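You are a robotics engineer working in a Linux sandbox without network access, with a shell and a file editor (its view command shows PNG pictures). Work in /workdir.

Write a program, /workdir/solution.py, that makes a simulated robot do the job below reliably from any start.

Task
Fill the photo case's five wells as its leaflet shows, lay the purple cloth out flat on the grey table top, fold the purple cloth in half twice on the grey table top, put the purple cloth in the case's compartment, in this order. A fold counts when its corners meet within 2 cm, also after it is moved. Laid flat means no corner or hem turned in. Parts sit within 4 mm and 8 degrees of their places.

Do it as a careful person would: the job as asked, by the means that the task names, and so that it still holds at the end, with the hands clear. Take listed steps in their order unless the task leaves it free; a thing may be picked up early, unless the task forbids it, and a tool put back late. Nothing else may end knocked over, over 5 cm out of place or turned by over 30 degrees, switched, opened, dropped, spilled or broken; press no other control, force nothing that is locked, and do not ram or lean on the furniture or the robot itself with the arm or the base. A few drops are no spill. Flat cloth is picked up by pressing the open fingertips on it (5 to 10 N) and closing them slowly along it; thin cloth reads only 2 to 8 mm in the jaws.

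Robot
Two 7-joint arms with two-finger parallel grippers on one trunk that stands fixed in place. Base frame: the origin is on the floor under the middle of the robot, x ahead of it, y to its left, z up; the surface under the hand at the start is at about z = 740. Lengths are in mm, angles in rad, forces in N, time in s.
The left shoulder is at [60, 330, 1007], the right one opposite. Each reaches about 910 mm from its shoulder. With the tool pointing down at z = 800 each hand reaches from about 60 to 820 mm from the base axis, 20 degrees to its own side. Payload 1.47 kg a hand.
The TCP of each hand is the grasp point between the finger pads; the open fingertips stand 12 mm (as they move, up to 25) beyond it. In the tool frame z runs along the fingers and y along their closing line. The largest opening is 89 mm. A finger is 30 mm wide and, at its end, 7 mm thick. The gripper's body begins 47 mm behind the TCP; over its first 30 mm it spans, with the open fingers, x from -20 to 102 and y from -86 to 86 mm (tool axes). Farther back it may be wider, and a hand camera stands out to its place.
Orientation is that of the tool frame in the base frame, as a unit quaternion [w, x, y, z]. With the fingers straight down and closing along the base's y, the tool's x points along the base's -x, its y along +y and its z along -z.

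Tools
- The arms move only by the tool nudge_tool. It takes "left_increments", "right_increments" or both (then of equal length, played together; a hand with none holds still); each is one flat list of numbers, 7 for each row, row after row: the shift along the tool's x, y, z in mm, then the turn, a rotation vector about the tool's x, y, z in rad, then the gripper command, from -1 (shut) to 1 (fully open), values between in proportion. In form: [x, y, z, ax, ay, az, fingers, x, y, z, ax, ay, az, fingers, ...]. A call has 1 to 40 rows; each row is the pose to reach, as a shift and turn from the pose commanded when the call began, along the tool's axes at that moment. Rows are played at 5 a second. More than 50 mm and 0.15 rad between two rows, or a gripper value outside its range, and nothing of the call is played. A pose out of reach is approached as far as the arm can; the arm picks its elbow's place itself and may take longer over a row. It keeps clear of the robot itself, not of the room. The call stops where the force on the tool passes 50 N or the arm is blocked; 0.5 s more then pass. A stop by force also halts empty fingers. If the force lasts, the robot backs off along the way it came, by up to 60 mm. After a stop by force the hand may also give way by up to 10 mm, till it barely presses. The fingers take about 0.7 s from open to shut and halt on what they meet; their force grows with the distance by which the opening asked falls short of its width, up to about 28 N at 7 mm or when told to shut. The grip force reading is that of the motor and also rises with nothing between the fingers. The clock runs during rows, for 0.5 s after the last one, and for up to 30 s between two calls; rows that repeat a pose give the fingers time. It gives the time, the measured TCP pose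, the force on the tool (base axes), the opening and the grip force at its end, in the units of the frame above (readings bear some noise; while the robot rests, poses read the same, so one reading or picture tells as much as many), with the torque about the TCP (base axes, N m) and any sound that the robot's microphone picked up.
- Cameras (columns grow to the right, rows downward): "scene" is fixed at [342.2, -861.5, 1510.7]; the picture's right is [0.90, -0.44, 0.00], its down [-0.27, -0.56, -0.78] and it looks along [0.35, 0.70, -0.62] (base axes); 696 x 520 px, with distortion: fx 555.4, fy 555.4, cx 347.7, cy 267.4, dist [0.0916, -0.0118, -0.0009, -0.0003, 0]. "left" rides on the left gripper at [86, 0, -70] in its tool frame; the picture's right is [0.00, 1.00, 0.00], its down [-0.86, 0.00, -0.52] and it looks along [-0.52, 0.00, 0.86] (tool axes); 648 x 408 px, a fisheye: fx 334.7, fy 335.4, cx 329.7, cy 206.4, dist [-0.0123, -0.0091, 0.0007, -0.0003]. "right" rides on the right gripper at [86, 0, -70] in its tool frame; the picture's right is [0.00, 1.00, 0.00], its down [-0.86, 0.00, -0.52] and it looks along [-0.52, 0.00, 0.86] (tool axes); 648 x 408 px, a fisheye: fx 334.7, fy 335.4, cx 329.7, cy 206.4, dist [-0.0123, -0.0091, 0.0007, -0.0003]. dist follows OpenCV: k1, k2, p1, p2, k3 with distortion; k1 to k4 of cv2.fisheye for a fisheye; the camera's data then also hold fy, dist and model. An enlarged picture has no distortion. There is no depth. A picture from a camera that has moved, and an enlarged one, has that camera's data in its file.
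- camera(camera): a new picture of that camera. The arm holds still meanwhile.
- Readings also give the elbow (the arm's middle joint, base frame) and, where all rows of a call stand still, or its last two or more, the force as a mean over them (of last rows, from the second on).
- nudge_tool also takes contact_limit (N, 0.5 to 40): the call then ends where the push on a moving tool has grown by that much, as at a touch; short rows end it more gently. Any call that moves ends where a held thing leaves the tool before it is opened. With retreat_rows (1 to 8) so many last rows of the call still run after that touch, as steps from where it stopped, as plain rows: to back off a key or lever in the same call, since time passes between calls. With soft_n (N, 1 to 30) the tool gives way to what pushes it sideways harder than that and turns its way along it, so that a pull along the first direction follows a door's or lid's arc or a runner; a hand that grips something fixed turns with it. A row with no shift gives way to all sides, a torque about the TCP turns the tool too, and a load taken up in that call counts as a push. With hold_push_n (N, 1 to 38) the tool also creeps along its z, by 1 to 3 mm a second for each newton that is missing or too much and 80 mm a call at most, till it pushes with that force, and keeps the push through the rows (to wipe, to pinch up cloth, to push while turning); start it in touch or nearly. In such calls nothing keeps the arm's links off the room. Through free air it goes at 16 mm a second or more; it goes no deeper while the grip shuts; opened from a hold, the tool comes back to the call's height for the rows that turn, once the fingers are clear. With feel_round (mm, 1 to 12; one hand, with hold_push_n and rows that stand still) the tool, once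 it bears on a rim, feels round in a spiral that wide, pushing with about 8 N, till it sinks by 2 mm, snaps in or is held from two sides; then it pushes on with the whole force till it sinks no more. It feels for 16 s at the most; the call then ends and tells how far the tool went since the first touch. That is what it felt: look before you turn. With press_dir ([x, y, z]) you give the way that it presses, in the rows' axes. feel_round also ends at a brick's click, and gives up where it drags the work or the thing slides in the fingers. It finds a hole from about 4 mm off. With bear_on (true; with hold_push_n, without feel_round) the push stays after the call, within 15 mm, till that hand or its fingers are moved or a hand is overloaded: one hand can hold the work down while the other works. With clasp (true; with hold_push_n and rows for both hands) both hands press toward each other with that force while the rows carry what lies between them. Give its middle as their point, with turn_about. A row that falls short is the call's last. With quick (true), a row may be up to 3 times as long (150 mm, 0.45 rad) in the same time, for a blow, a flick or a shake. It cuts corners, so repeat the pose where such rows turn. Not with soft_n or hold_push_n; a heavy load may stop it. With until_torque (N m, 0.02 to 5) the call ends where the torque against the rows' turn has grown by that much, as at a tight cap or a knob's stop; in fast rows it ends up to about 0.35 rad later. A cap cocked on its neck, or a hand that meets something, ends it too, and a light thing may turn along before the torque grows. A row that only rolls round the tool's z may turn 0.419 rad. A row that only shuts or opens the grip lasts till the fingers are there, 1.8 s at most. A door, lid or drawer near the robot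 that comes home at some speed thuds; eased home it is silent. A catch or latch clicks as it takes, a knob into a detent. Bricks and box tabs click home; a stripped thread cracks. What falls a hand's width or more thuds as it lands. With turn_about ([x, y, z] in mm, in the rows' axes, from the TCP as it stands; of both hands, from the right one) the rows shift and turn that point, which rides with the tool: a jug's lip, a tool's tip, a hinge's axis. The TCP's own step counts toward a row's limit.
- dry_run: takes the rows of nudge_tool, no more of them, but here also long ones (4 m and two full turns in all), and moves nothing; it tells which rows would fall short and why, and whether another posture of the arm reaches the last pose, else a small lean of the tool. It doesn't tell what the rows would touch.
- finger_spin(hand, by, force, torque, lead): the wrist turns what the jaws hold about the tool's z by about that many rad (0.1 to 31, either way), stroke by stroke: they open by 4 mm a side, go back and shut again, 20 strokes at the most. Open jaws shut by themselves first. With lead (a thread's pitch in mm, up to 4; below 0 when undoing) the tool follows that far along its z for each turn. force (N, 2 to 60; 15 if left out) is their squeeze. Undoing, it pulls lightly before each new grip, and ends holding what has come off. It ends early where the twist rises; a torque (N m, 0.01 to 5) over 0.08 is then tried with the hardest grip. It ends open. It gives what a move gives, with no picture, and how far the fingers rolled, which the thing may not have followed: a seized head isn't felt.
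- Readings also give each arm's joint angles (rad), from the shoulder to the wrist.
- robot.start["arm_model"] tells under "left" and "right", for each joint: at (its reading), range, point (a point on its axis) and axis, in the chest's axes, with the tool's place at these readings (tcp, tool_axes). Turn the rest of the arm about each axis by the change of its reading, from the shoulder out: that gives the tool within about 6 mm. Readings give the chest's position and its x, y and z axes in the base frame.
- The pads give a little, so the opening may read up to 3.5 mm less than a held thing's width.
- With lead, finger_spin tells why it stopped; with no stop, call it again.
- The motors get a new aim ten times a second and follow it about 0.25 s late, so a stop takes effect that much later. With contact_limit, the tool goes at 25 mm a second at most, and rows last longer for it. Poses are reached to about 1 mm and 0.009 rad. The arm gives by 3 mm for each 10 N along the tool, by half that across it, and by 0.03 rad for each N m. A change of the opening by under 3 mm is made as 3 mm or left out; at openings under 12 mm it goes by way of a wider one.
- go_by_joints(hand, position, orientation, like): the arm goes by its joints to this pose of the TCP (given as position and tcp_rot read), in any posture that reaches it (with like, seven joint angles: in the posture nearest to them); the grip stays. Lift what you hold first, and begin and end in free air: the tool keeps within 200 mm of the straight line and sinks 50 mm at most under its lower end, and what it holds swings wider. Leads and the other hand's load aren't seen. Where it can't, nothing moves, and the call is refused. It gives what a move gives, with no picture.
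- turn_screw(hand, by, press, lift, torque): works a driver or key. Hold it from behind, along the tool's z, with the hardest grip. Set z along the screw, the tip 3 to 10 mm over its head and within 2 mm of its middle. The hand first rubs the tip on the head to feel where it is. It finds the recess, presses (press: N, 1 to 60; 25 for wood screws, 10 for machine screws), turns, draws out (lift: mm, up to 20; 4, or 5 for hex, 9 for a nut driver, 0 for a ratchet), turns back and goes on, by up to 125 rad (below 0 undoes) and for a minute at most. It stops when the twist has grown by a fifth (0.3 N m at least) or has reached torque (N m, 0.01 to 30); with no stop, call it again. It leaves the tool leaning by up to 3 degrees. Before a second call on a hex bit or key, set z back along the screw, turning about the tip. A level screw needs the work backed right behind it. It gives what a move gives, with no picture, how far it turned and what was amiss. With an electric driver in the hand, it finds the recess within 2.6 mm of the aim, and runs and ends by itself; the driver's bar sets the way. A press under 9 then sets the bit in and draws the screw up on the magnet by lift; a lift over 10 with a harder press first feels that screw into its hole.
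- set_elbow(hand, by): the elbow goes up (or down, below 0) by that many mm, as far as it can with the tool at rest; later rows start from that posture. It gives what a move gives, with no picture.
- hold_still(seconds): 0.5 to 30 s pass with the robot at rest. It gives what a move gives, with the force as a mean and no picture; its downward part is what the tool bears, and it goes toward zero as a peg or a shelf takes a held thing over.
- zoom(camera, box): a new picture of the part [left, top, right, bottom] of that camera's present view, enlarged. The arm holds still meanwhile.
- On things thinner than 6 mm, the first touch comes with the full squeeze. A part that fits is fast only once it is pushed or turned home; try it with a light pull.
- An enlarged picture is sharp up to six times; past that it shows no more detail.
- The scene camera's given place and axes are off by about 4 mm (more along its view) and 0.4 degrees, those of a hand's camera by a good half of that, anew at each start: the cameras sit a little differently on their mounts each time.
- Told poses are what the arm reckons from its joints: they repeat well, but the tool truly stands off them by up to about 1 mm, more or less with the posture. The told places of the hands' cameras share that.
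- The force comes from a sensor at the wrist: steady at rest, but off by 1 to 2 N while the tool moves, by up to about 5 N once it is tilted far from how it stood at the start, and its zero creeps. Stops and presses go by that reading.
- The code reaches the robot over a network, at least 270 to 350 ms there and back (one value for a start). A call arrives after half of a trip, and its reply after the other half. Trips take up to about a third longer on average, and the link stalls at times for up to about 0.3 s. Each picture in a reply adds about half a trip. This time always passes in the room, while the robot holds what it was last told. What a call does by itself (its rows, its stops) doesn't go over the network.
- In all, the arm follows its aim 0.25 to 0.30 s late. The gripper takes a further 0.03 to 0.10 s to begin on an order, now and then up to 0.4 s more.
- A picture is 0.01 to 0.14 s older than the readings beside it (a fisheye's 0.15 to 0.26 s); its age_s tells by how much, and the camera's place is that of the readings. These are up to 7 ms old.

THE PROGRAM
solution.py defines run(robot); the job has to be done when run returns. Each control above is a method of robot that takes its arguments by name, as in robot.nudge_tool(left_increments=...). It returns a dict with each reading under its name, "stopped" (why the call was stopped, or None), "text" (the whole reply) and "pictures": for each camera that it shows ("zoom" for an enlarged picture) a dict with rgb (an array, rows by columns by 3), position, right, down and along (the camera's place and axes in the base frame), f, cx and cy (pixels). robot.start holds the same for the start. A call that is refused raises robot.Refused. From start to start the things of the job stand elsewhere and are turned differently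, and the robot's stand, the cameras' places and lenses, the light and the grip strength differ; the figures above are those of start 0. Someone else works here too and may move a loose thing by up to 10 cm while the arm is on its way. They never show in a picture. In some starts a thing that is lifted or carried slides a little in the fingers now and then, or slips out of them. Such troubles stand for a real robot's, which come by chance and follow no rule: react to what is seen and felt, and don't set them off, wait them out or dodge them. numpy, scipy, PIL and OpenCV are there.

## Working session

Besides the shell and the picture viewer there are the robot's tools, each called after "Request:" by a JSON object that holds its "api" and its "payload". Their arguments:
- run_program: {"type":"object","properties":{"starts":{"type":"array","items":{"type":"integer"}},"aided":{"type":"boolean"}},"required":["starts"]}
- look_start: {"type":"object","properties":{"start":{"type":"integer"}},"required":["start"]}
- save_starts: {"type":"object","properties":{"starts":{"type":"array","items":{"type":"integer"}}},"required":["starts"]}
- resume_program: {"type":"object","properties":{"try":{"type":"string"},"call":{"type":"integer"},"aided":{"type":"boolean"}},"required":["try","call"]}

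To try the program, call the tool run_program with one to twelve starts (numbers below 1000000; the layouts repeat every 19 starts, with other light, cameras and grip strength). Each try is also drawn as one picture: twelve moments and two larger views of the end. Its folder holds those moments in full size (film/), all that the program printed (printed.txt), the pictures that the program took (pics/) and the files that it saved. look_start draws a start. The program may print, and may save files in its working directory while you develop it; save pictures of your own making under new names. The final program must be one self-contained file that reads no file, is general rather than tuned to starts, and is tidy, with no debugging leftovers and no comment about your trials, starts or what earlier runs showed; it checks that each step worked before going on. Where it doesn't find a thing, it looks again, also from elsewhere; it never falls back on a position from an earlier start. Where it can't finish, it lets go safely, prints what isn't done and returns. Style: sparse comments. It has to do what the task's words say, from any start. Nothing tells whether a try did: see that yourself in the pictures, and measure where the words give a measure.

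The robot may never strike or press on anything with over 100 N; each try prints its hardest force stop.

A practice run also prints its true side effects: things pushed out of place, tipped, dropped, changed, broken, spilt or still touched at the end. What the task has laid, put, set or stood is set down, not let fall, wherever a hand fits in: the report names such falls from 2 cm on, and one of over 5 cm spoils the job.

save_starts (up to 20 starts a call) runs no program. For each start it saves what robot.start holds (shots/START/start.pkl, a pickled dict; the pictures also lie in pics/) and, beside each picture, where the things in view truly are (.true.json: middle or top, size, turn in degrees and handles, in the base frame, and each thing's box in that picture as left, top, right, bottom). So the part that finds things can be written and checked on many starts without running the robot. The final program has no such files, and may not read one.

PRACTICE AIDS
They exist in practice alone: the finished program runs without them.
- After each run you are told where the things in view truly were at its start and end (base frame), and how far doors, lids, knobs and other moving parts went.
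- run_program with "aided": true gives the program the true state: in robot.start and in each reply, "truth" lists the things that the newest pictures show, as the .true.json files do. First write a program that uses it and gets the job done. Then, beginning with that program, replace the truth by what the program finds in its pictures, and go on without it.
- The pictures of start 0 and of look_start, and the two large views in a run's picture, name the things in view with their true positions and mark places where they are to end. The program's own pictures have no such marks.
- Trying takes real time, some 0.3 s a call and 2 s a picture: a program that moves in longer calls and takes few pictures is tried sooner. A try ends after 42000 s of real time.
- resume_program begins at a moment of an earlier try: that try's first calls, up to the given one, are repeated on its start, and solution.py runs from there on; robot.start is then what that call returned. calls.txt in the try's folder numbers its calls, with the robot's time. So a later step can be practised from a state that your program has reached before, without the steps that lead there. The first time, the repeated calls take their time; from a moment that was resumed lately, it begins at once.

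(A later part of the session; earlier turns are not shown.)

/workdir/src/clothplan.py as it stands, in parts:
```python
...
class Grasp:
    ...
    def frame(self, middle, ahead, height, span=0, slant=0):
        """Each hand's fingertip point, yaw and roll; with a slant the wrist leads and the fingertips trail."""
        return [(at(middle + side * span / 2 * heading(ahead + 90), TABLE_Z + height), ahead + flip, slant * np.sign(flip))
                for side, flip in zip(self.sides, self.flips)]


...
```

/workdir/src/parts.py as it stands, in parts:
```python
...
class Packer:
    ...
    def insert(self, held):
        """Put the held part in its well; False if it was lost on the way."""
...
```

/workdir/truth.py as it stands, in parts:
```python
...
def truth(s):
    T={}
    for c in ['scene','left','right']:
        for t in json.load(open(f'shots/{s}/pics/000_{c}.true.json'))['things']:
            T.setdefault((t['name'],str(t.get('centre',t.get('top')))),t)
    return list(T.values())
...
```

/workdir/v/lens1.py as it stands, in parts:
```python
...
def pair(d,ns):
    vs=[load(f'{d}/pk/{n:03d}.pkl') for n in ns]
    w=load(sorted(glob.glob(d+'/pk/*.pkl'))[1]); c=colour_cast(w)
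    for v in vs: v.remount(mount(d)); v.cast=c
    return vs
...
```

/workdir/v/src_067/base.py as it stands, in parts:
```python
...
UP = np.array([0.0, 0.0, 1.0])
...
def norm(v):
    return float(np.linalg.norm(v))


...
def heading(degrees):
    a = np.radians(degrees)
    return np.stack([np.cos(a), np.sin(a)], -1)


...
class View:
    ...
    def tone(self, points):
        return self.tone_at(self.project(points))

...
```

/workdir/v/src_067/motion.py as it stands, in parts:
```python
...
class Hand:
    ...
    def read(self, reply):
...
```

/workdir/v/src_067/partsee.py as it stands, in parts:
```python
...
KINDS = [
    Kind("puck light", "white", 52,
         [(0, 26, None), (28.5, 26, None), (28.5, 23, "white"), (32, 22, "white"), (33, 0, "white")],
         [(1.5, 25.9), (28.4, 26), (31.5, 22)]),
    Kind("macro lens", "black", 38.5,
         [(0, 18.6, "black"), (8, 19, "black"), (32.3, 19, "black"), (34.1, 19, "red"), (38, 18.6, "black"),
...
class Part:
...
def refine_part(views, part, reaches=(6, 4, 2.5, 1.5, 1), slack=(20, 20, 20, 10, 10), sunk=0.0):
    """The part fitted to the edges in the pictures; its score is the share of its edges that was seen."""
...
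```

View /workdir/v/a.png

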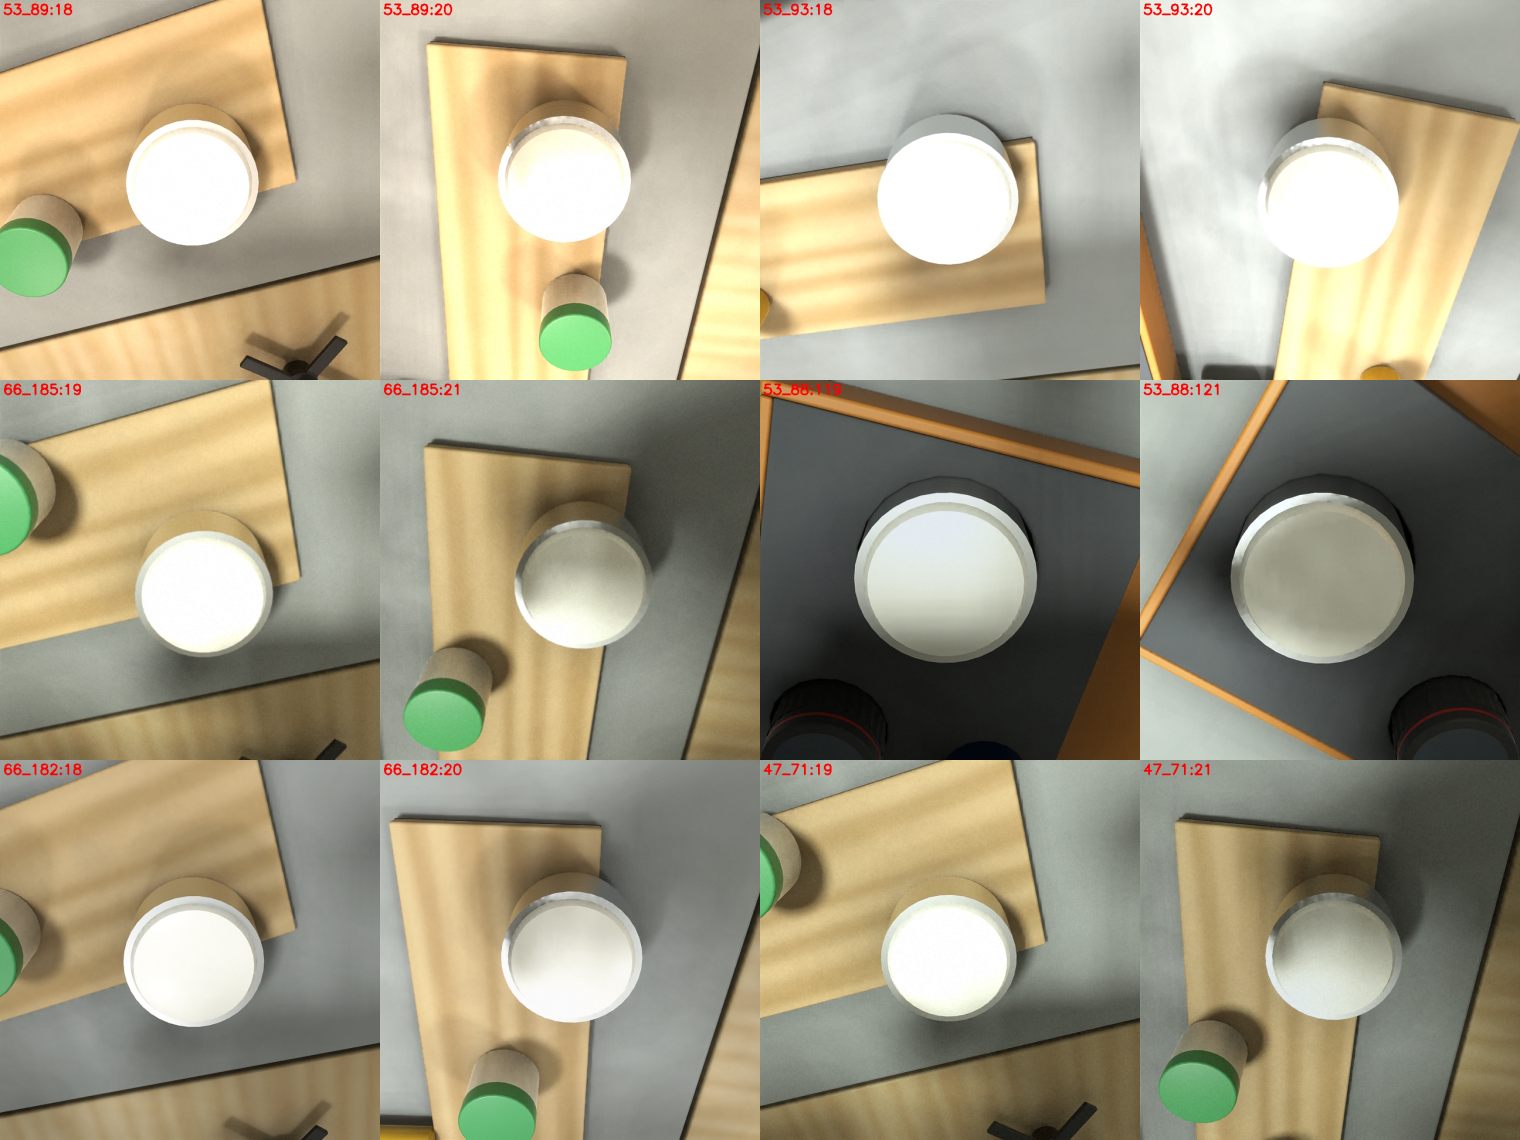

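```bash
cd /workdir; cat > v/puck1.py <<'E'
from dev import *
exec(open('v/lens1.py').read().split("if __name__")[0])
K=KINDS[0]
vs=pair('runs/067_start197',(37,39)); p=refine_part(vs,Part(K,[468,-310,757.],-UP)); print(p.centre,p.tilt,p.score)
for v in vs:
    rs=np.arange(21,28,.25); pts=p.foot+np.stack([np.c_[np.outer(rs,heading(a)),0*rs] for a in range(0,360,10)])@p.frame(v.origin)
    t=v.tone(pts)[...,2]; print((np.abs(np.diff(t,axis=1)).mean(0)*100).round().astype(int))
K.profile[1]=(0,24.5); K.profile=np.insert(K.profile,2,(1.5,26),axis=0); K.colours.insert(1,None)
K.rims=np.array([(0,float(sys.argv[1])),(1.5,25.9),(28.4,26),(31.5,22)])
for d in sorted(glob.glob('runs/0[456]*')):
    if not os.path.exists(d+'/log.txt'): continue
    L=open(d+'/log.txt').read().split('\n'); z=[]
    for l in L:
        m=re.match(r'\[(\d+)\] zoom',l)
        if m: z.append(int(m.group(1)))
        m=re.match(r'  inspect puck light (\[.*?\]) (\S+) (\S+) (.*)',l)
        if m:
            c,tilt,score=np.array(eval(m.group(1))),float(m.group(2)),float(m.group(3))
            if not os.path.exists(f'{d}/pk/{z[-1]:03d}.pkl'): continue
            vs=pair(d,z[-2:]); T=vs[-1].truth.get('puck light')
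            if not T or norm(c-T['centre'])>8: continue
            a=refine_part(vs,Part(K,c,UP)); b=refine_part(vs,Part(K,c-2*UP,-UP))
            if a.score-b.score<.2: print(d[5:],z[-1],T['tilt'],'old',round(score),'up',round(a.tilt),round(a.score*100),(a.centre-T['centre'])[2].round(1),'down',round(b.tilt),round(b.score*100),(b.centre-T['centre'])[2].round(1))
E
./py v/puck1.py 24.6
```

```text
[ 467.26501144 -310.45611     757.45381317] 174.02926684988665 0.7145244975816569
[ 1  1  1  1  1  1  1  1  1  1  1  1  2  8 14 18 16  5  5 10 12  6  2  2
  1  2  2]
[ 0  0  0  0  0  0  0  0  0  0  0  0  0  2 10 16 10  5  6  8  7  4  2  2
  1  1  1]
041_start57 21 0 old 82 up 0 82 0.0 down 180 72 -2.4
041_start58 21 0 old 87 up 0 86 -0.5 down 180 70 -2.9
041_start59 20 0 old 81 up 0 81 0.1 down 180 72 -2.4
041_start60 21 0 old 82 up 0 82 -0.4 down 180 65 -2.7
041_start60 33 0 old 82 up 0 80 0.3 down 180 69 -2.2
041_start61 20 0 old 82 up 0 82 -0.3 down 179 67 -2.6
041_start62 21 0 old 88 up 0 87 0.4 down 180 72 -2.1
041_start63 20 0 old 84 up 0 84 0.1 down 180 67 -2.4
041_start65 22 0 old 75 up 0 75 2.3 down 180 68 -0.2
041_start66 21 0 old 78 up 0 79 0.6 down 179 65 -2.0
041_start67 21 0 old 80 up 0 80 1.6 down 179 71 -0.9
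041_start67 119 0 old 64 up 5 65 2.0 down 172 47 -1.6
041_start68 20 0 old 82 up 0 81 1.1 down 179 68 -1.4
047_start69 20 0 old 85 up 0 84 0.8 down 180 70 -1.7
047_start70 20 0 old 82 up 0 81 0.2 down 180 68 -2.2
047_start71 21 0 old 74 up 0 74 0.3 down 179 63 -2.0
047_start72 21 0 old 74 up 0 73 0.5 down 179 65 -1.7
047_start73 21 0 old 78 up 0 78 -0.0 down 179 64 -2.4
047_start74 20 0 old 82 up 0 81 0.7 down 180 68 -1.8
047_start75 20 0 old 82 up 0 82 2.0 down 179 67 -0.6
047_start77 21 0 old 74 up 0 74 1.6 down 179 68 -0.9
047_start80 21 0 old 74 up 0 77 0.2 down 180 62 -2.2
047_start81 21 0 old 84 up 0 83 0.4 down 180 68 -2.1
047_start83 22 0 old 79 up 0 79 1.7 down 179 61 -0.7
047_start85 21 0 old 83 up 0 82 -0.1 down 180 69 -2.6
053_start100 21 0 old 84 up 0 84 0.9 down 179 65 -1.3
053_start100 33 0 old 80 up 0 79 2.1 down 179 60 -0.3
053_start102 21 0 old 81 up 0 82 -0.2 down 179 65 -2.5
053_start86 21 0 old 83 up 0 82 0.6 down 180 71 -1.9
053_start87 20 0 old 79 up 0 79 0.1 down 180 64 -2.2
053_start88 20 0 old 79 up 0 79 -0.2 down 179 67 -2.7
053_start88 121 0 old 56 up 4 57 1.2 down 171 45 -2.1
053_start89 44 0 old 78 up 0 79 1.0 down 179 65 -1.4
053_start91 22 0 old 79 up 1 78 0.5 down 179 66 -2.0
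053_start92 21 0 old 82 up 0 81 0.3 down 179 67 -2.2
053_start93 20 0 old 65 up 0 65 0.5 down 180 64 -2.0
053_start95 20 0 old 77 up 0 77 -0.9 down 179 65 -3.2
053_start98 21 0 old 79 up 0 80 0.4 down 179 63 -1.8
066_start176 21 0 old 82 up 0 82 0.9 down 179 68 -1.6
066_start177 20 0 old 80 up 0 80 0.4 down 180 70 -2.0
066_start179 21 0 old 78 up 0 79 -0.2 down 180 66 -2.7
066_start180 21 0 old 79 up 0 79 -0.0 down 179 65 -2.6
066_start182 20 0 old 82 up 0 81 0.0 down 180 68 -2.5
066_start183 20 0 old 82 up 0 82 0.1 down 179 64 -2.2
066_start184 20 0 old 78 up 0 78 0.8 down 180 67 -1.6
066_start185 33 0 old 83 up 0 83 1.3 down 179 64 -1.1
066_start186 22 0 old 82 up 0 82 0.4 down 180 70 -2.0
066_start187 21 0 old 81 up 0 78 0.6 down 179 68 -1.9
067_start188 20 0 old 84 up 0 83 -0.4 down 180 67 -2.8
067_start189 21 0 old 80 up 0 81 0.8 down 179 65 -1.6
067_start189 33 20 old 78 up 17 62 1.5 down 161 52 -4.0
067_start190 20 0 old 79 up 1 78 0.1 down 179 63 -2.3
067_start190 32 0 old 84 up 0 77 -0.4 down 180 71 -3.0
067_start191 20 0 old 82 up 0 82 1.3 down 179 67 -1.1
067_start191 55 90 old 67 up 12 22 1.6 down 175 25 -1.6
067_start191 73 0 old 90 up 0 84 1.4 down 180 71 -1.1
067_start191 90 0 old 86 up 0 85 1.2 down 179 68 -1.6
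067_start192 20 0 old 82 up 0 82 0.7 down 180 69 -1.8
067_start192 38 90 old 74 up 11 31 -0.1 down 168 25 -6.9
067_start192 56 0 old 63 up 11 61 7.6 down 161 44 -2.0
067_start192 67 0 old 52 up 6 47 -0.6 down 175 57 -3.3
067_start193 21 0 old 78 up 0 77 0.6 down 179 63 -1.7
067_start193 33 20 old 74 up 13 40 0.4 down 160 71 -2.7
067_start194 21 0 old 78 up 0 78 0.4 down 180 68 -2.0
067_start195 21 0 old 78 up 0 78 0.2 down 179 68 -2.2
067_start196 20 0 old 79 up 0 79 0.2 down 179 68 -2.2
067_start196 32 22 old 78 up 13 41 0.9 down 158 79 -2.2
067_start197 21 0 old 79 up 0 80 0.1 down 180 66 -2.3
067_start197 39 174 old 45 up 4 44 2.4 down 174 78 0.0
067_start197 58 174 old 48 up 5 45 2.2 down 174 77 -0.3
067_start198 21 0 old 78 up 0 78 0.9 down 180 64 -1.4
067_start198 39 90 old 81 up 11 24 -1.0 down 171 26 -6.4
067_start198 57 0 old 80 up 0 80 0.6 down 179 64 -1.7
067_start199 21 0 old 80 up 0 81 0.4 down 180 71 -1.9
```

```bash
cd /workdir && cat src/ORDER && wc -l src/*.py && ls v | tail -60
```

```text
base motion roomsee partsee room parts clothsee clothplan cloth main
   257 src/base.py
   578 src/cloth.py
   191 src/clothplan.py
   141 src/clothsee.py
   113 src/main.py
   245 src/motion.py
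   283 src/parts.py
   195 src/partsee.py
   144 src/room.py
   217 src/roomsee.py
  2364 total
start46.pkl
start47.pkl
start5.pkl
start57.pkl
start58.pkl
start59.pkl
start6.pkl
start60.pkl
start61.pkl
start62.pkl
start63.pkl
start64.pkl
start65.pkl
start66.pkl
start67.pkl
start68.pkl
start69.pkl
start70.pkl
start71.pkl
start72.pkl
start73.pkl
start74.pkl
start75.pkl
start77.pkl
start8.pkl
start80.pkl
start81.pkl
start83.pkl
start85.pkl
start86.pkl
start87.pkl
start88.pkl
start89.pkl
start9.pkl
start90.pkl
start91.pkl
start92.pkl
start93.pkl
start95.pkl
start98.pkl
t10.py
t11.py
t12.py
t13.py
t14.py
t20.py
tips.npy
tr_exp.py
x_63.py
x_64.py
x_65.py
x_66.py
x_bite.py
x_cloth.py
x_drop.py
x_flip.py
x_loop.py
x_ta.py
xy.pkl
zs.sh
```

```bash
cd /workdir && cat src/parts.py
```

```text
# ---------------------------------------------------------------- filling the wells

CARRY_Z = TABLE_Z + 86
SURE = 0.5


class Packer:
    def __init__(self, robot, room):
        self.robot, self.room, self.hand = robot, room, robot.right
        self.blocked = []

    # ---- looking

    def inspect(self, kind, guess, reach=30):
        """Fit the part in two close pictures from different sides."""
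        robot, hand, views = self.robot, self.hand, []
        ground = CASE_TOP - WELL_DEPTH if norm(guess[:2] - self.room.well(kind)) < 15 else self.room.ground(guess)
        away, first = bearing(guess - hand.shoulder), hand.twist()
        for yaw in (first, first + (70 if first < 180 else -70)):
            robot.travel(hand, *hand.vantage(guess, 200, away + yaw), MAX_OPENING)
            views.append(robot.zoom(hand, guess, reach + 40))
        part = locate_part(views, kind, guess, reach, ground)
        say("  inspect", kind.name, part.centre, part.tilt, part.score * 100, Spy.me.truth.get(kind.name, {}).get("centre"))
        return part if part.score > SURE else None

    def find(self, kind, waiting, first_look):
        room = self.room
        leads = [room.parts[kind]] if kind in room.parts else []
        for attempt in range(first_look, first_look + 6):
            for lead in leads:
                part = self.inspect(kind, lead.centre)
                if part:
                    room.parts[kind] = part
                    return part
                room.false_leads.append(lead)
            room.look_for_parts(waiting, attempt)
            leads = room.leads(kind)[:3]
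        raise GiveUp(f"the {kind.name} was not found")

    def holds(self, held):
        return self.hand.width > held.girth() - 9

    def seated(self, kind):
        return Part(kind, at(self.room.well(kind), CASE_TOP - WELL_DEPTH + kind.height / 2), UP)

    def in_hand(self, expected):
        """The held part in the tool's axes as the camera sees it, or None if it is gone."""
        hand = self.hand
        if not self.holds(expected):
            return None
        view = self.robot.zoom(hand, hand.pos + hand.rot @ expected.centre, 48)
        best = None
        for drop, swing in sorted(product((0, 7, 14), (0, -12, 12, -25, 25)), key=lambda slide: slide[0] + abs(slide[1])):
            guess = expected.moved(0, turn([0, 1, 0], swing)).moved(hand.pos - drop * UP, hand.rot)
            part = refine_part([view], guess, (4, 2.5, 1.5, 1), (4, 4, 4, 5, 5))
            best = part if best is None or part.score > best.score else best
            if best.score > 0.6:
                break
        held = best.moved(-hand.rot.T @ hand.pos, hand.rot.T)
        say("  held", held.centre - expected.centre, angle_between(held.axis, expected.axis), held.score * 100)
        return held if held.score > 0.35 else expected

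    def unseated(self, kinds):
        """Those of the kinds that are not seen in their wells, neither in two pictures of all wells nor from close by."""
        room, first = self.room, self.hand.twist()
        views = [room.well_view(yaw) for yaw in (first, first + (90 if first < 180 else -90))]

        def is_home(part, play):
            if part is None or part.score < 0.35:
                return False
            offset = part.centre - self.seated(part.kind).centre
            say("  seated?", part.kind.name, offset, part.tilt, part.score * 100)
            return norm(offset[:2]) < play and abs(offset[2]) < 4 and part.tilt < 2 * play

        fits = [refine_part(views, self.seated(kind), (6, 4, 2.5, 1.5), (20, 20, 20, 0.3, 0.3), WELL_DEPTH + 2) for kind in kinds]
        missing = [fit.kind for fit in fits if not is_home(fit, 5)]
        if missing:
            room.look_for_case()
        room.parts.update({kind: self.seated(kind) for kind in kinds})
        return [kind for kind in missing if not is_home(self.inspect(kind, self.seated(kind).centre, 14), 10)]

    # ---- planning

    def pose_for(self, held, base, yaw, tilt=0):
        """The tool's pose in which the part rests on that point, upright or tilted by so many degrees."""
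        rot = tool_axes(yaw)
        rot = turn(np.cross(rot @ held.axis, UP), angle_between(rot @ held.axis, UP) - tilt) @ rot
        return base + UP * held.kind.resting_height(rot @ held.axis) - rot @ held.centre, rot

    def best_pose(self, poses, opening, skip):
        """Of (cost, position, axes), the reachable one with the best mix of cost, clearance and short turn."""
        hand, ranked = self.hand, []
        for cost, position, rot in poses:
            if hand.reaches(position, rot) and hand.reaches(position + 85 * UP, rot):
                room = min(self.room.clearance(hand, position + rise * UP, rot, opening, skip) for rise in (0, 25))
                cost += abs(Posture(hand, position, rot).roll - hand.roll) - 2 * min(room, 12) - 10 * min(room, 1.5)
                ranked.append((cost, position, rot, room))
        return min(ranked, key=lambda pose: pose[0], default=None)

    def grips_across(self, part):
        """Poses with their costs; a toppled part is best taken so that it can be stood up in one go."""
        reach, seat = tip_length(2 * part.kind.radius), self.seated(part.kind).foot
        if part.tilt < 12:
            for pitch in (0, -15, -30):
                rots = [tool_axes(yaw, pitch) for yaw in range(0, 360, 15)]
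                tips = part.foot + part.axis * (WELL_DEPTH + 3 - pitch / 4)
                if any(self.hand.reaches(tips - part.foot + seat - reach * rot[:, 2], rot, 0.01) for rot in rots):
                    yield from [(-pitch / 2, tips - reach * rot[:, 2], rot) for rot in rots]
            return
        yaws = range(0, 360, 30) if part.tilt > 168 else [bearing(-part.axis)]
        heights = (8, 14, 21) if part.tilt > 125 else (21, 26, 31)
        for yaw, pitch, height, depth in product(yaws, (44, 33, 22, 11, 0, -11), heights, (0, 3, 6, 9)):
            rot, slant = tool_axes(yaw, pitch), part.tilt - pitch
            cost = np.interp(slant, (45, 69, 80, 150, 160), (0, 8, 35, 35, 55)) + abs(height - part.kind.height / 2) / 3 - 2.2 * depth
            yield cost, part.foot + height * part.axis + (depth - reach) * rot[:, 2], rot

    def grips_endwise(self, part):
        for side, pitch, depth in product((90, -90) if abs(part.tilt - 90) < 12 else (), (0, -20, 20), (0, 4, 8)):
            rot = tool_axes(bearing(part.axis) + side, pitch)
            yield 35 + abs(pitch) / 5 - 2.2 * depth, part.centre + (depth - tip_length(part.kind.height)) * rot[:, 2], rot

    def plan_grasp(self, part):
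        plans = []
        for (grips, girth), margin in product(((self.grips_across, 2 * part.kind.radius), (self.grips_endwise, part.kind.height)), (18, 9)):
            poses = [(cost + 20 * sum(norm(position - place) < 8 and norm(rot - axes) < 0.1 for place, axes in self.blocked), position, rot)
                     for cost, position, rot in grips(part)]
            best = self.best_pose(poses, girth + margin, part.kind)
            if best:
                plans.append((*best, girth + margin))
                if best[3] > 2.5:
                    break
        return min(plans, key=lambda plan: plan[0])[1:] if plans else None

    def free_spots(self):
        room, shoulder = self.room, self.hand.shoulder[:2]
        spots = lattice(*FIELD, 25).reshape(-1, 2)
        gaps = [-room.table.gap(spots) - 15] + [thing.gap(spots) for thing in (room.case, room.board, room.heap) if thing]
        gaps += [np.linalg.norm(spots - part.centre[:2], axis=1) - 40 for part in room.parts.values()]
        gaps = np.min(gaps + ([room.leaflet.gap(spots) - 40] if room.leaflet else []), axis=0)
        reach = np.linalg.norm(spots - shoulder, axis=1)
        good = (gaps > 32) & (reach > 250) & (reach < 670)
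        return spots[good][np.argsort(np.abs(reach - 500)[good] / 8 - np.minimum(gaps[good], 70))]

    def resting_places(self, held):
        """Free points of the table with a yaw and a tilt: the part's foot down if the grip allows, else its side or its head."""
        for tilt, spot in product((0, 90, 180), at(self.free_spots()[:40], TABLE_Z)):
            poses = [self.pose_for(held, spot + 6 * UP, yaw, tilt) for yaw in range(0, 360, 20)]
            awkward = [tilt == 90 and not self.hand.reaches(spot + 20 * UP, tool_axes(bearing(-rot @ held.axis), 40)) for _, rot in poses]
            pose = self.best_pose([(30 * cost, *pose) for cost, pose in zip(awkward, poses)], held.girth() + 10, held.kind)
            if pose and pose[3] > 4:
                yield spot, bearing(pose[2][:, 1]) - 90, tilt

    # ---- moving

    def pick(self, part):
        """Grip the part and lift it; gives it in the tool's axes, or None."""
        robot, hand, kind = self.robot, self.hand, part.kind
        plan = self.plan_grasp(part)
        if plan is None:
            raise GiveUp(f"the {kind.name} cannot be gripped where it is")
        position, rot, _, opening = plan
        say("  grasp", position, bearing(rot[:, 1]) - 90, angle_between(rot[:, 2], -UP), plan[2], opening)
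        del self.room.parts[kind]
        robot.travel(hand, position + UP * (kind.height - 5), rot, opening)
        touched = not robot.move(hand, position, speed=25, contact_limit=5)
        if norm(hand.pos - position) < 5:
            if touched:
                robot.move(hand, hand.pos + 1.5 * UP, settle=0)
            seen = refine_part([robot.zoom(hand, part.centre, 48)], part, (3, 1.5, 1), (3, 3, 3, 3, 3))
            say("  at grip", seen.centre - part.centre, seen.score * 100)
            if seen.score > 0.3:
                robot.grip([hand], part.girth(rot[:, 1]) - 10, rows=3, settle=2)
                held = part.moved(-hand.rot.T @ hand.pos, hand.rot.T)
                if abs(hand.width - held.girth()) < 5:
                    robot.move(hand, hand.pos + UP * (CARRY_Z - part.centre[2] + kind.resting_height(part.axis)), speed=150)
                    return Part(kind, held.centre * [1, 0, 1], held.axis * [1, round(abs(held.axis[1])), 1])
                robot.grip([hand], opening)
        self.blocked.append((position, rot))
        robot.move(hand, hand.pos + 70 * UP, speed=150)
        return None

    def let_go(self, held, back):
        self.robot.grip([self.hand], held.girth() + 10, rows=3, settle=2)
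        self.robot.move(self.hand, self.hand.pos + back, speed=120, settle=0)

    def set_down(self, held):
        """Put the part on the table, from where it can be gripped better."""
        robot, hand = self.robot, self.hand
        for spot, yaw, tilt in islice(self.resting_places(held), 4):
            position, rot = self.pose_for(held, spot, yaw, tilt)
            say("  stand at", spot, yaw, tilt, angle_between(rot[:, 2], -UP))
            robot.travel(hand, position + 116 * UP, rot, floor=TABLE_Z + 170)
            robot.untangle(hand)
            robot.move(hand, position + 46 * UP, rot, speed=25, contact_limit=8)
            held = self.in_hand(held)
            if held is None:
                return
            position, rot = self.pose_for(held, spot, yaw, tilt)
            if robot.move(hand, position + 20 * UP, rot):
                robot.move(hand, position - 6 * UP, speed=15, contact_limit=2.5)
            if norm(hand.pos - position) < 12:
                self.room.parts[held.kind] = held.moved(position, rot)
                self.let_go(held, 25 * UP - 60 * hand.rot[:, 2])
                robot.move(hand, hand.pos + 120 * UP, settle=0)
                return
        raise GiveUp(f"there is no room to set the {held.kind.name} down")

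    def insert(self, held):
        """Put the held part in its well; False if it was lost on the way."""
        robot, hand, room, kind = self.robot, self.hand, self.room, held.kind
        for _ in range(5):
            seat = self.seated(kind).foot
            pose = self.best_pose([(0, *self.pose_for(held, seat + 10 * UP, yaw)) for yaw in range(0, 360, 15)], 2 * kind.radius + 10, kind)
            if pose is None:
                break
            yaw = bearing(pose[2][:, 1]) - 90
            position, rot = self.pose_for(held, at(seat[:2] + (kind.radius - 4) * heading(yaw), CARRY_Z), yaw)
            robot.travel(hand, position, rot, floor=position[2])
            held = self.in_hand(held)
            if held is None:
                room.parts[kind] = self.seated(kind)
                return False
            xy = refine_well(robot.zoom(hand, at(seat, CASE_TOP), kind.radius + 18), seat[:2], kind.radius + WELL_PLAY)
            if xy is None:
                room.look_for_case()
                continue
            say("  well", xy - seat[:2])
            room.wells[kind] = room.case.local(xy)
            position, rot = self.pose_for(held, at(xy, seat[2]), yaw)
            robot.move(hand, position + (WELL_DEPTH + 12) * UP, rot, speed=120)
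            robot.move(hand, position - 4 * UP, rot, speed=15, contact_limit=3)
            say("  depth", hand.pos[2] - position[2])
            if self.holds(held) and WELL_DEPTH - 4 < hand.pos[2] - position[2] < WELL_DEPTH + 3:
                robot.grip([hand], hand.opening, settle=3, hold_push_n=6, feel_round=3)
            if not self.holds(held) or hand.pos[2] - position[2] < 6:
                self.let_go(held, 60 * UP)
                return True
            robot.move(hand, hand.pos + 40 * UP, speed=100)
        self.set_down(held)
        return False

    def pack(self, kind, waiting, first_look):
        for attempt in range(8):
            held = self.pick(self.find(kind, waiting, min(first_look + attempt, 1)))
            if held and angle_between(held.axis, -UP) > 35:
                self.set_down(held)
            elif held and self.insert(held):
                return
        raise GiveUp(f"the {kind.name} could not be put in its well")

    def fill(self, waiting):
        for count in range(10):
            if not waiting:
                return
            kind, *later = waiting
            self.pack(kind, waiting, count + len(waiting) != len(KINDS))
            waiting = self.unseated([other for other in KINDS if other not in later]) + later
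        raise GiveUp("the parts do not stay in their wells")

    def make_room(self):
        """Slide the case aside a little if the cloth would not fit between it and the table's left edge."""
        robot, hand, room, case = self.robot, self.hand, self.room, self.room.case

        def spare(box):
            return room.table.corners()[:, 1].max() - box.corners()[:, 1].max() - CLOTH_SIDE

        places = [Box(case.centre - [0, shift], case.yaw + swing, *CASE_SIZE) for shift in (10, 25, 40) for swing in range(-20, 21, 5)]
        places = [box for box in places if all(thing.gap(box.outline()).min() > 10 for thing in room.furniture()[1:])]
        pose = self.best_pose([(0, at(case.point([along, 106 * side]), CASE_FLOOR + 5 + tip_length(0)), tool_axes(case.yaw + flip))
                               for along, side, flip in product((-20, 10), (1, -1), (0, 180))], 36, None)
        if spare(case) > 18 or not places or pose is None or pose[3] < 2:
            return
        goal, (_, position, rot, _) = max(places, key=spare), pose
        say("  make room", spare(case), spare(goal), goal.centre, goal.yaw)
        robot.travel(hand, position + 30 * UP, rot, 36)
        if robot.move(hand, position, speed=25, contact_limit=5):
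            robot.grip([hand], 0, rows=4, settle=2)
            robot.move(hand, at(goal.point(case.local(position)), position[2]), turn(UP, goal.yaw - case.yaw) @ rot, speed=20, contact_limit=20)
            robot.grip([hand], 36, rows=2)
        robot.move(hand, hand.pos + 70 * UP, speed=150)
        room.look_for_case()
```

```bash
cd /workdir && cat src/partsee.py src/room.py
```

```text
# ---------------------------------------------------------------- seeing the parts

class Kind:
    """A turned part: its profile as (height, radius, colour of the stretch that ends there), from the foot up."""

    def __init__(self, name, key_colour, diameter, profile, rims, badge=None):
        self.name, self.key_colour, self.badge = name, key_colour, badge or key_colour
        self.radius, self.rims = diameter / 2, np.array(rims, float)
        self.profile = np.array([(0, 0)] + [point[:2] for point in profile], float)
        self.colours = [point[2] for point in profile]
        self.height = self.profile[:, 0].max()

    def resting_height(self, axis):
        return self.height / 2 * abs(axis[2]) + self.radius * norm(axis[:2])

    @cache
    def stencil(self, slant):
        """Per colour, spots in the picture plane and their weights, for a view `slant` degrees off the axis."""
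        sine, cosine = np.sin(np.radians(slant)), np.cos(np.radians(slant))
        names = sorted({colour for colour in self.colours if colour})
        canvas, depth = np.zeros((101, 101), int), []
        around = heading(np.arange(0, 360, 1.5))
        for start, end, colour in zip(self.profile, self.profile[1:], self.colours):
            for height, radius in np.linspace(start, end, int(1.5 * norm(end - start)) + 2):
                height, (front, side) = height - self.height / 2, (radius * around).T
                label = np.full(len(side), names.index(colour) + 1 if colour else -1)
                depth.append(np.c_[height * cosine + front * sine, height * sine - front * cosine, side, label])
        depth = np.vstack(depth)
        _, along, across, label = np.round(depth[np.argsort(depth[:, 0])]).astype(int).T
        canvas[across + 50, along + 50] = label
        spots, stencil = lattice((-50, -50), (51, 51), 2), {}
        for label, colour in enumerate(names, 1):
            inside = canvas == label
            halo = (cv2.dilate(np.uint8(inside), disc(5)) > 0) & ~inside & (canvas >= 0)
            weights = (inside - 0.8 * halo * inside.sum() / max(halo.sum(), 1))[::2, ::2] * 8 / ((canvas > 0).sum() + (canvas != 0).sum())
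            stencil[colour] = spots[weights != 0], weights[weights != 0]
        return stencil


# In the leaflet's order; each stands upright in the well of its own width.
KINDS = [
    Kind("puck light", "white", 52,
         [(0, 26, None), (28.5, 26, None), (28.5, 23, "white"), (32, 22, "white"), (33, 0, "white")],
         [(1.5, 25.9), (28.4, 26), (31.5, 22)]),
    Kind("macro lens", "black", 38.5,
         [(0, 18.6, "black"), (8, 19, "black"), (32.3, 19, "black"), (34.1, 19, "red"), (38, 18.6, "black"),
          (38, 15.4, "black"), (38, 0, "blue")],
         [(0, 18.6), (32.3, 18.8), (34.1, 18.8), (38, 18.65), (38, 15.45)], badge="red"),
    Kind("ball head", "blue", 29,
         [(0, 14.4, "blue"), (30, 14.4, "blue"), (34, 11, "blue"), (41, 8, None), (46, 4, None),
          (46, 12.5, "black"), (51, 12.5, "black"), (51, 3, "black"), (56, 3, None), (56, 0, None)],
         [(0.7, 14.3), (30, 14.4), (46.5, 12.6), (50.9, 12.35), (55.6, 3)]),
    Kind("putty pot", "green", 33.7,
         [(0, 16.5, "cream"), (27, 16.5, "cream"), (36, 16.75, "green"), (36, 0, "green")],
         [(1.3, 16.5), (27.3, 16.7), (35.4, 16.65)]),
    Kind("lens spray", "yellow", 22,
         [(0, 11, "yellow"), (41, 11, "yellow"), (46, 7.5, "yellow"), (62, 7.5, "white"), (62, 0, "white")],
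         [(1.2, 10.9), (45.8, 7.7), (61.2, 7.45)]),
]


class Part:
    def __init__(self, kind, centre, axis, score=0.0):
        self.kind, self.centre, self.axis, self.score = kind, np.array(centre, float), unit(axis), score
        self.foot = self.centre - self.axis * kind.height / 2
        self.tilt = angle_between(axis, UP)

    def moved(self, shift, rot=np.eye(3)):
        return Part(self.kind, shift + rot @ self.centre, rot @ self.axis, self.score)

    def girth(self, closing=(0, 1, 0)):
        """The width between fingers that close along that line."""
        return self.kind.height if abs(self.axis @ closing) > 0.7 else 2 * self.kind.radius

    def distance(self, points):
        offset = points - self.centre
        along = offset @ self.axis
        side = np.linalg.norm(offset - along[..., None] * self.axis, axis=-1) - self.kind.radius
        along = np.abs(along) - self.kind.height / 2
        return np.hypot(np.maximum(side, 0), np.maximum(along, 0)) + np.minimum(np.maximum(side, along), 0)

    def frame(self, eye):
        side = unit(np.cross(self.axis, eye - self.centre))
        return np.array([np.cross(side, self.axis), side, self.axis])

    def shows_badge(self, views):
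        """Whether the pictures have the kind's telling colour where this pose puts it."""
        kind, around, shown, facing = self.kind, heading(np.arange(0, 360, 15)), 0.0, 0.0
        for view, (start, end, colour) in product(views, zip(kind.profile, kind.profile[1:], kind.colours)):
            if colour == kind.badge:
                frame, (height, radius), (rise, flare) = self.frame(view.origin), (start + end) / 2, end - start
                points = self.foot + at(radius * around, height) @ frame
                weights = radius * np.maximum(dot(at(rise * around, -flare) @ frame, unit(view.origin - points)), 0)
                shown, facing = shown + weights @ likeness(view.tone(points), colour), facing + weights.sum()
        return shown > 0.2 * facing

    def visible_edges(self, eye, sunk):
        """Points and outward directions on the rims and flanks that show, in `frame` from the foot."""
        eye, kind, points, outward = self.frame(eye) @ (eye - self.foot), self.kind, [], []
        for height, radius in kind.rims:
            rim, out = ring(UP * height, radius, int(2.5 * radius) + 6)
            points.append(rim)
            outward.append(np.cross(np.cross(UP, out), eye - rim))
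        for (low, radius), (high, other) in zip(kind.profile, kind.profile[1:]):
            for sense in (-1, 1) if high - low > 4.5 and abs(radius - other) < 0.5 else ():
                out = at(heading(sense * np.degrees(np.arccos(min(radius / eye[0], 1)))), 0)
                heights = np.arange(low + 2, high - 1, 2)
                points.append(radius * out + np.outer(heights, UP))
                outward.append(np.tile(out, (len(heights), 1)))
        points, outward = np.vstack(points), unit(np.vstack(outward))
        sight = points[:, None] + unit(eye - points)[:, None] * np.arange(1, 70, 1.0)[:, None]
        girth = np.interp(sight[..., 2], kind.profile[1:-1, 0], kind.profile[1:-1, 1], left=0, right=0)
        shown = ~(np.hypot(sight[..., 0], sight[..., 1]) < girth - 0.9).any(1) & (points[:, 2] >= sunk)
        return points[shown], outward[shown]


TOPPLED = [at(heading(yaw) * np.sin(np.radians(tilt)), np.cos(np.radians(tilt)))
           for tilt, step in ((30, 45), (50, 30), (68, 15), (90, 15), (110, 30), (140, 45), (180, 360)) for yaw in range(0, 360, step)]


def match_part(view, kind, guess, reach, ground, axes):
    """The pose within `reach` of the guess whose colours best match the picture."""
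    sight, span = unit(view.origin - guess), 2 * int(reach / 2) + 52
    plane = np.array([unit(np.cross(view.axes[:, 1], -sight)), unit(np.cross(-sight, np.cross(view.axes[:, 1], -sight)))])
    patch = guess + lattice((-span, -span), (span + 1, span + 1), 2) @ plane
    tone = view.tone(patch)
    fields = {colour: np.float32(likeness(tone, colour)) for colour in kind.stencil(0)}
    best = Part(kind, guess, UP, -1.0)
    for axis in axes:
        along, score = unit(plane @ axis + 1e-6), -0.1 * (axis[2] < 0.99)
        for colour, (spots, weights) in kind.stencil(5 * round(angle_between(axis, sight) / 5)).items():
            kernel = np.zeros((53, 53), np.float32)
            np.add.at(kernel, tuple(np.round(spots @ [along, left_of(along)] / 2).astype(int).T[::-1] + 26), weights)
            score = score + cv2.matchTemplate(fields[colour], kernel, cv2.TM_CCORR)
        row, column = np.unravel_index(score.argmax(), score.shape)
        if score[row, column] > best.score:
            centre = view.on_plane(view.project(patch[row + 26, column + 26]), ground + kind.resting_height(axis))
            best = Part(kind, centre, axis, float(score[row, column]))
    return best


def spot_parts(view, kinds, allowed, ground):
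    """Likely places of those kinds in a wide picture, the likeliest first."""
    grid = lattice(*FIELD, 3)
    tone, free, found = view.tone(at(grid, TABLE_Z + 30)), allowed(grid), []
    for kind in kinds:
        field = np.float32(likeness(tone, kind.key_colour) * np.isfinite(tone[..., 0]))
        blobs = (cv2.GaussianBlur(field, (0, 0), kind.radius / 6) - cv2.GaussianBlur(field, (0, 0), kind.radius / 2.5)) * free
        peaks = np.argwhere((blobs == ndimage.maximum_filter(blobs, 15)) & (blobs > 0.08))
        for row, column in sorted(peaks, key=lambda peak: -blobs[tuple(peak)])[:8]:
            found.append(match_part(view, kind, at(grid[row, column], TABLE_Z + 30), 24, ground(grid[row, column]), [UP] + TOPPLED))
    return sorted(found, key=lambda part: -part.score)


def refine_part(views, part, reaches=(6, 4, 2.5, 1.5, 1), slack=(20, 20, 20, 10, 10), sunk=0.0):
    """The part fitted to the edges in the pictures; its score is the share of its edges that was seen."""
    for reach in reaches:
        tilts = part.frame(part.centre + [1.0, 0.37, 0.21])[:2]
        edges = {view: (*part.visible_edges(view.origin, sunk), part.frame(view.origin)) for view in views}

        def swing(values):
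            return Rotation.from_rotvec(np.radians(values[3:]) @ tilts).as_matrix()

        def outline(values, view):
            points, outward, frame = edges[view]
            return part.centre + values[:3] + (points - UP * part.kind.height / 2) @ frame @ swing(values).T, outward @ frame

        values, seen = fit_edges(views, outline, np.zeros(5), (reach,), any_step, slack)
        part = Part(part.kind, part.centre + values[:3], swing(values) @ part.axis, seen)
    return part


def locate_part(views, kind, guess, reach, ground):
    """The best fit near the guess: upright, toppled as its colours suggest, or else any way up in those places."""
    def fits():
        places = []
        for axes, view in product(([UP], TOPPLED), views):
            match = match_part(view, kind, guess, reach, ground, axes)
            if match.score > 0.1:
                fit = refine_part(views, match)
                if fit.score > 0.22 and all(norm(fit.centre - place) > 5 for place in places):
                    places.append(fit.centre)
                yield fit
        for axis, place in product([UP] + TOPPLED[::2], places):
            yield refine_part(views, Part(kind, place, axis))

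    best = Part(kind, guess, UP)
    for fit in fits():
        if fit.score > best.score + 0.06 * (best.tilt < 12 < fit.tilt) and fit.shows_badge(views):
            best = fit
        if best.score > 0.72:
            break
    return best


# ---------------------------------------------------------------- what stands where

WELL_PLAY = 1.0


class Room:
    def __init__(self, robot):
        self.robot = robot
        self.table = self.case = self.board = self.leaflet = self.heap = None
        self.cloth = self.overview = None
        self.wells, self.parts = {}, {}
        self.sightings, self.false_leads = [], []

    def survey(self):
        robot, left, right = self.robot, self.robot.left, self.robot.right
        for x, y in ((480, -230), (420, -160), (550, -300)):
            robot.follow({left: [(*left.vantage(at([x, y + 490], TABLE_Z), 590, 90, -18), MAX_OPENING)],
                          right: [(*right.vantage(at([x, y], TABLE_Z), 590, 270, -26, 26), MAX_OPENING)]})
            views = [robot.look(left), robot.look(right)]
            for hand, view in zip((left, right), views):
                hand.cast = view.cast = colour_cast(view)
            self.table = find_table(*views)
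            if self.take_in(views) and self.heap:
                return
        raise GiveUp("the case or the cloth was not found")

    def take_in(self, views):
        case, heap = find_case(views[-1], self.table), find_heap(views, self.table)
        if heap is not None:
            self.cloth, self.heap = heap.mean(0), Prism(heap, TABLE_Z + 55)
        if case is not None:
            self.case, self.board, self.overview = case, find_board(views[-1], self.table), views[-1]
            known = [thing for thing in (self.case, self.board, self.heap) if thing]
            self.leaflet = find_leaflet(views[-1], self.table, known) or self.leaflet
            say("  room", self.table.centre, case.centre, case.yaw, self.cloth)
        return case is not None

    def look_for_case(self):
        robot, hand = self.robot, self.robot.right
        for yaw in (270, 180, 90):
            target = at(np.minimum(self.case.centre, [550, -180]), TABLE_Z)
            robot.travel(hand, *hand.vantage(target, 560, yaw, -24, 24))
            if self.take_in([robot.look(hand)]):
                return
        raise GiveUp("the case was not found")

    def check_case(self, view):
        """Look for the case anew unless the picture shows it where it was."""
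        case = find_case(view, self.table)
        if case is None or np.abs(case.corners() - self.case.corners()).max() > 15:
            self.robot.rearrange({})
            self.look_for_case()

    def compartment(self):
        return Box(self.case.point(COMPARTMENT_AT), self.case.yaw, *COMPARTMENT_SIZE)

    def foam(self):
        return Box(self.case.point(FOAM_AT), self.case.yaw, *FOAM_SIZE)

    def well_view(self, yaw, distance=290, along=0):
        hand, target = self.robot.right, at(self.case.point(np.add(FOAM_AT, [0, along])), CASE_TOP)
        yaw += bearing(target - hand.shoulder)
        self.robot.travel(hand, *hand.vantage(target, distance, yaw, -12 if distance > 250 else 0, 20))
        return self.robot.zoom(hand, target, 0.42 * distance)

    def measure_wells(self, first_yaw):
        """Find the wells, give each its part by width, and learn how the right camera sits."""
        kinds = sorted(KINDS, key=lambda kind: -kind.radius)
        views = [self.well_view(first_yaw)]
        wells = find_wells(views[0], self.foam())
        if wells is None or np.abs(wells[:, 2] - [kind.radius + WELL_PLAY for kind in kinds]).max() > 2:
            return False
        wells[:, 2] = [kind.radius + WELL_PLAY for kind in kinds]
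        views += [self.well_view(*pose) for pose in ((-70, 180, -50), (-160,), (-250,), (-250, 180, 50))]
        mount, places, seen = calibrate(views, wells)
        say("  calibrated", mount, seen * 100)
        if seen > 0.8:
            self.robot.right.mount = mount
            self.overview.remount(mount)
            self.case = find_case(self.overview, self.table) or self.case
            self.wells = dict(zip(kinds, self.case.local(places)))
        return seen > 0.8

    def well(self, kind):
        return self.case.point(self.wells[kind])

    def ground(self, xy):
        if self.case.gap(xy) < 0:
            return CASE_FLOOR if self.compartment().gap(xy) < 0 else CASE_TOP
        return BOARD_TOP if self.board and self.board.gap(xy) < 0 else TABLE_Z

    def look_for_parts(self, kinds, attempt):
        """Note roughly where those parts are; each attempt looks from another place."""
        robot, hand = self.robot, self.robot.right
        corner = self.table.centre - self.table.half
        shift, yaw = (((240, 220), 270), ((240, 260), 180), ((200, 180), 90), ((300, 420), 270))[attempt % 4]
        robot.travel(hand, *hand.vantage(at(corner + shift, TABLE_Z), 480, yaw, -15, 20), MAX_OPENING)
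        robot.untangle(hand)
        view = robot.look(hand)
        self.parts = {kind: part for kind, part in self.parts.items() if kind not in kinds}

        def allowed(grid):
            free = (self.table.gap(grid) < (15 if attempt < 2 else 90)) & (grid[..., 0] < corner[0] + 450)
            free &= np.linalg.norm(grid - hand.shoulder[:2], axis=-1) < 730
            if self.leaflet:
                free &= self.leaflet.gap(grid) > 20
            return free & (self.case.gap(grid) > 0) if attempt == 0 else free

        self.sightings = [part for part in spot_parts(view, kinds, allowed, self.ground) if part.score > 0.12]
        self.parts.update({kind: leads[0] for kind in kinds if (leads := self.leads(kind))})
        for kind in kinds: say("  spotted", kind.name, [(p.centre[:2].round().tolist(), round(p.score * 100)) for p in self.leads(kind)])  # dev

    def leads(self, kind):
        """The sightings of that kind, the most promising first."""
        def promise(part):
            def here(others):
                return [other for other in others if norm((other.centre - part.centre)[:2]) < 24]

            rival = any(other.score > part.score for other in here(self.sightings))
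            refuted = sum(other.kind is kind for other in here(self.false_leads))
            return part.score - 0.15 * rival - 0.25 * refuted - 0.3 * (self.foam().gap(part.centre) < 10)

        return sorted((part for part in self.sightings if part.kind is kind), key=promise, reverse=True)

    def furniture(self):
        return [thing for thing in (self.case, self.board, self.leaflet) if thing]

    def obstacles(self):
        case = self.case
        walls = [Box(case.point(middle), case.yaw, *size, CASE_TOP) for middle, size in CASE_BLOCKS]
        neighbour = Box(self.table.centre - [0, TABLE_SIZE[1] + 10], 0, *TABLE_SIZE, TABLE_Z + 70)
        stand = [Box(hand.shoulder, 0, 150, 150, hand.shoulder[2] + 80) for hand in self.robot.hands]
        return walls + self.furniture()[1:] + stand + [neighbour, Box([0, 0], 0, 380, 940, TABLE_Z + 20)]

    def clearance(self, hand, position, rot, opening, skip=None):
        """How far the gripper and the wrist stay from what stands on the table, and from its top but for the fingertips."""
        things = self.obstacles() + [part for kind, part in self.parts.items() if kind is not skip]
        local = gripper_points(round(opening))
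        points = np.vstack([position + local @ rot.T, hand.shoulder + Posture(hand, position, rot).wrist])
        height = points[:, 2] - TABLE_Z + np.r_[np.where(local[:, 2] > -20, 12, 0), 0]
        gaps = np.min([height] + [thing.distance(points) for thing in things], axis=0)
        return float(min(gaps[:-1].min(), gaps[-1] - 75))
```

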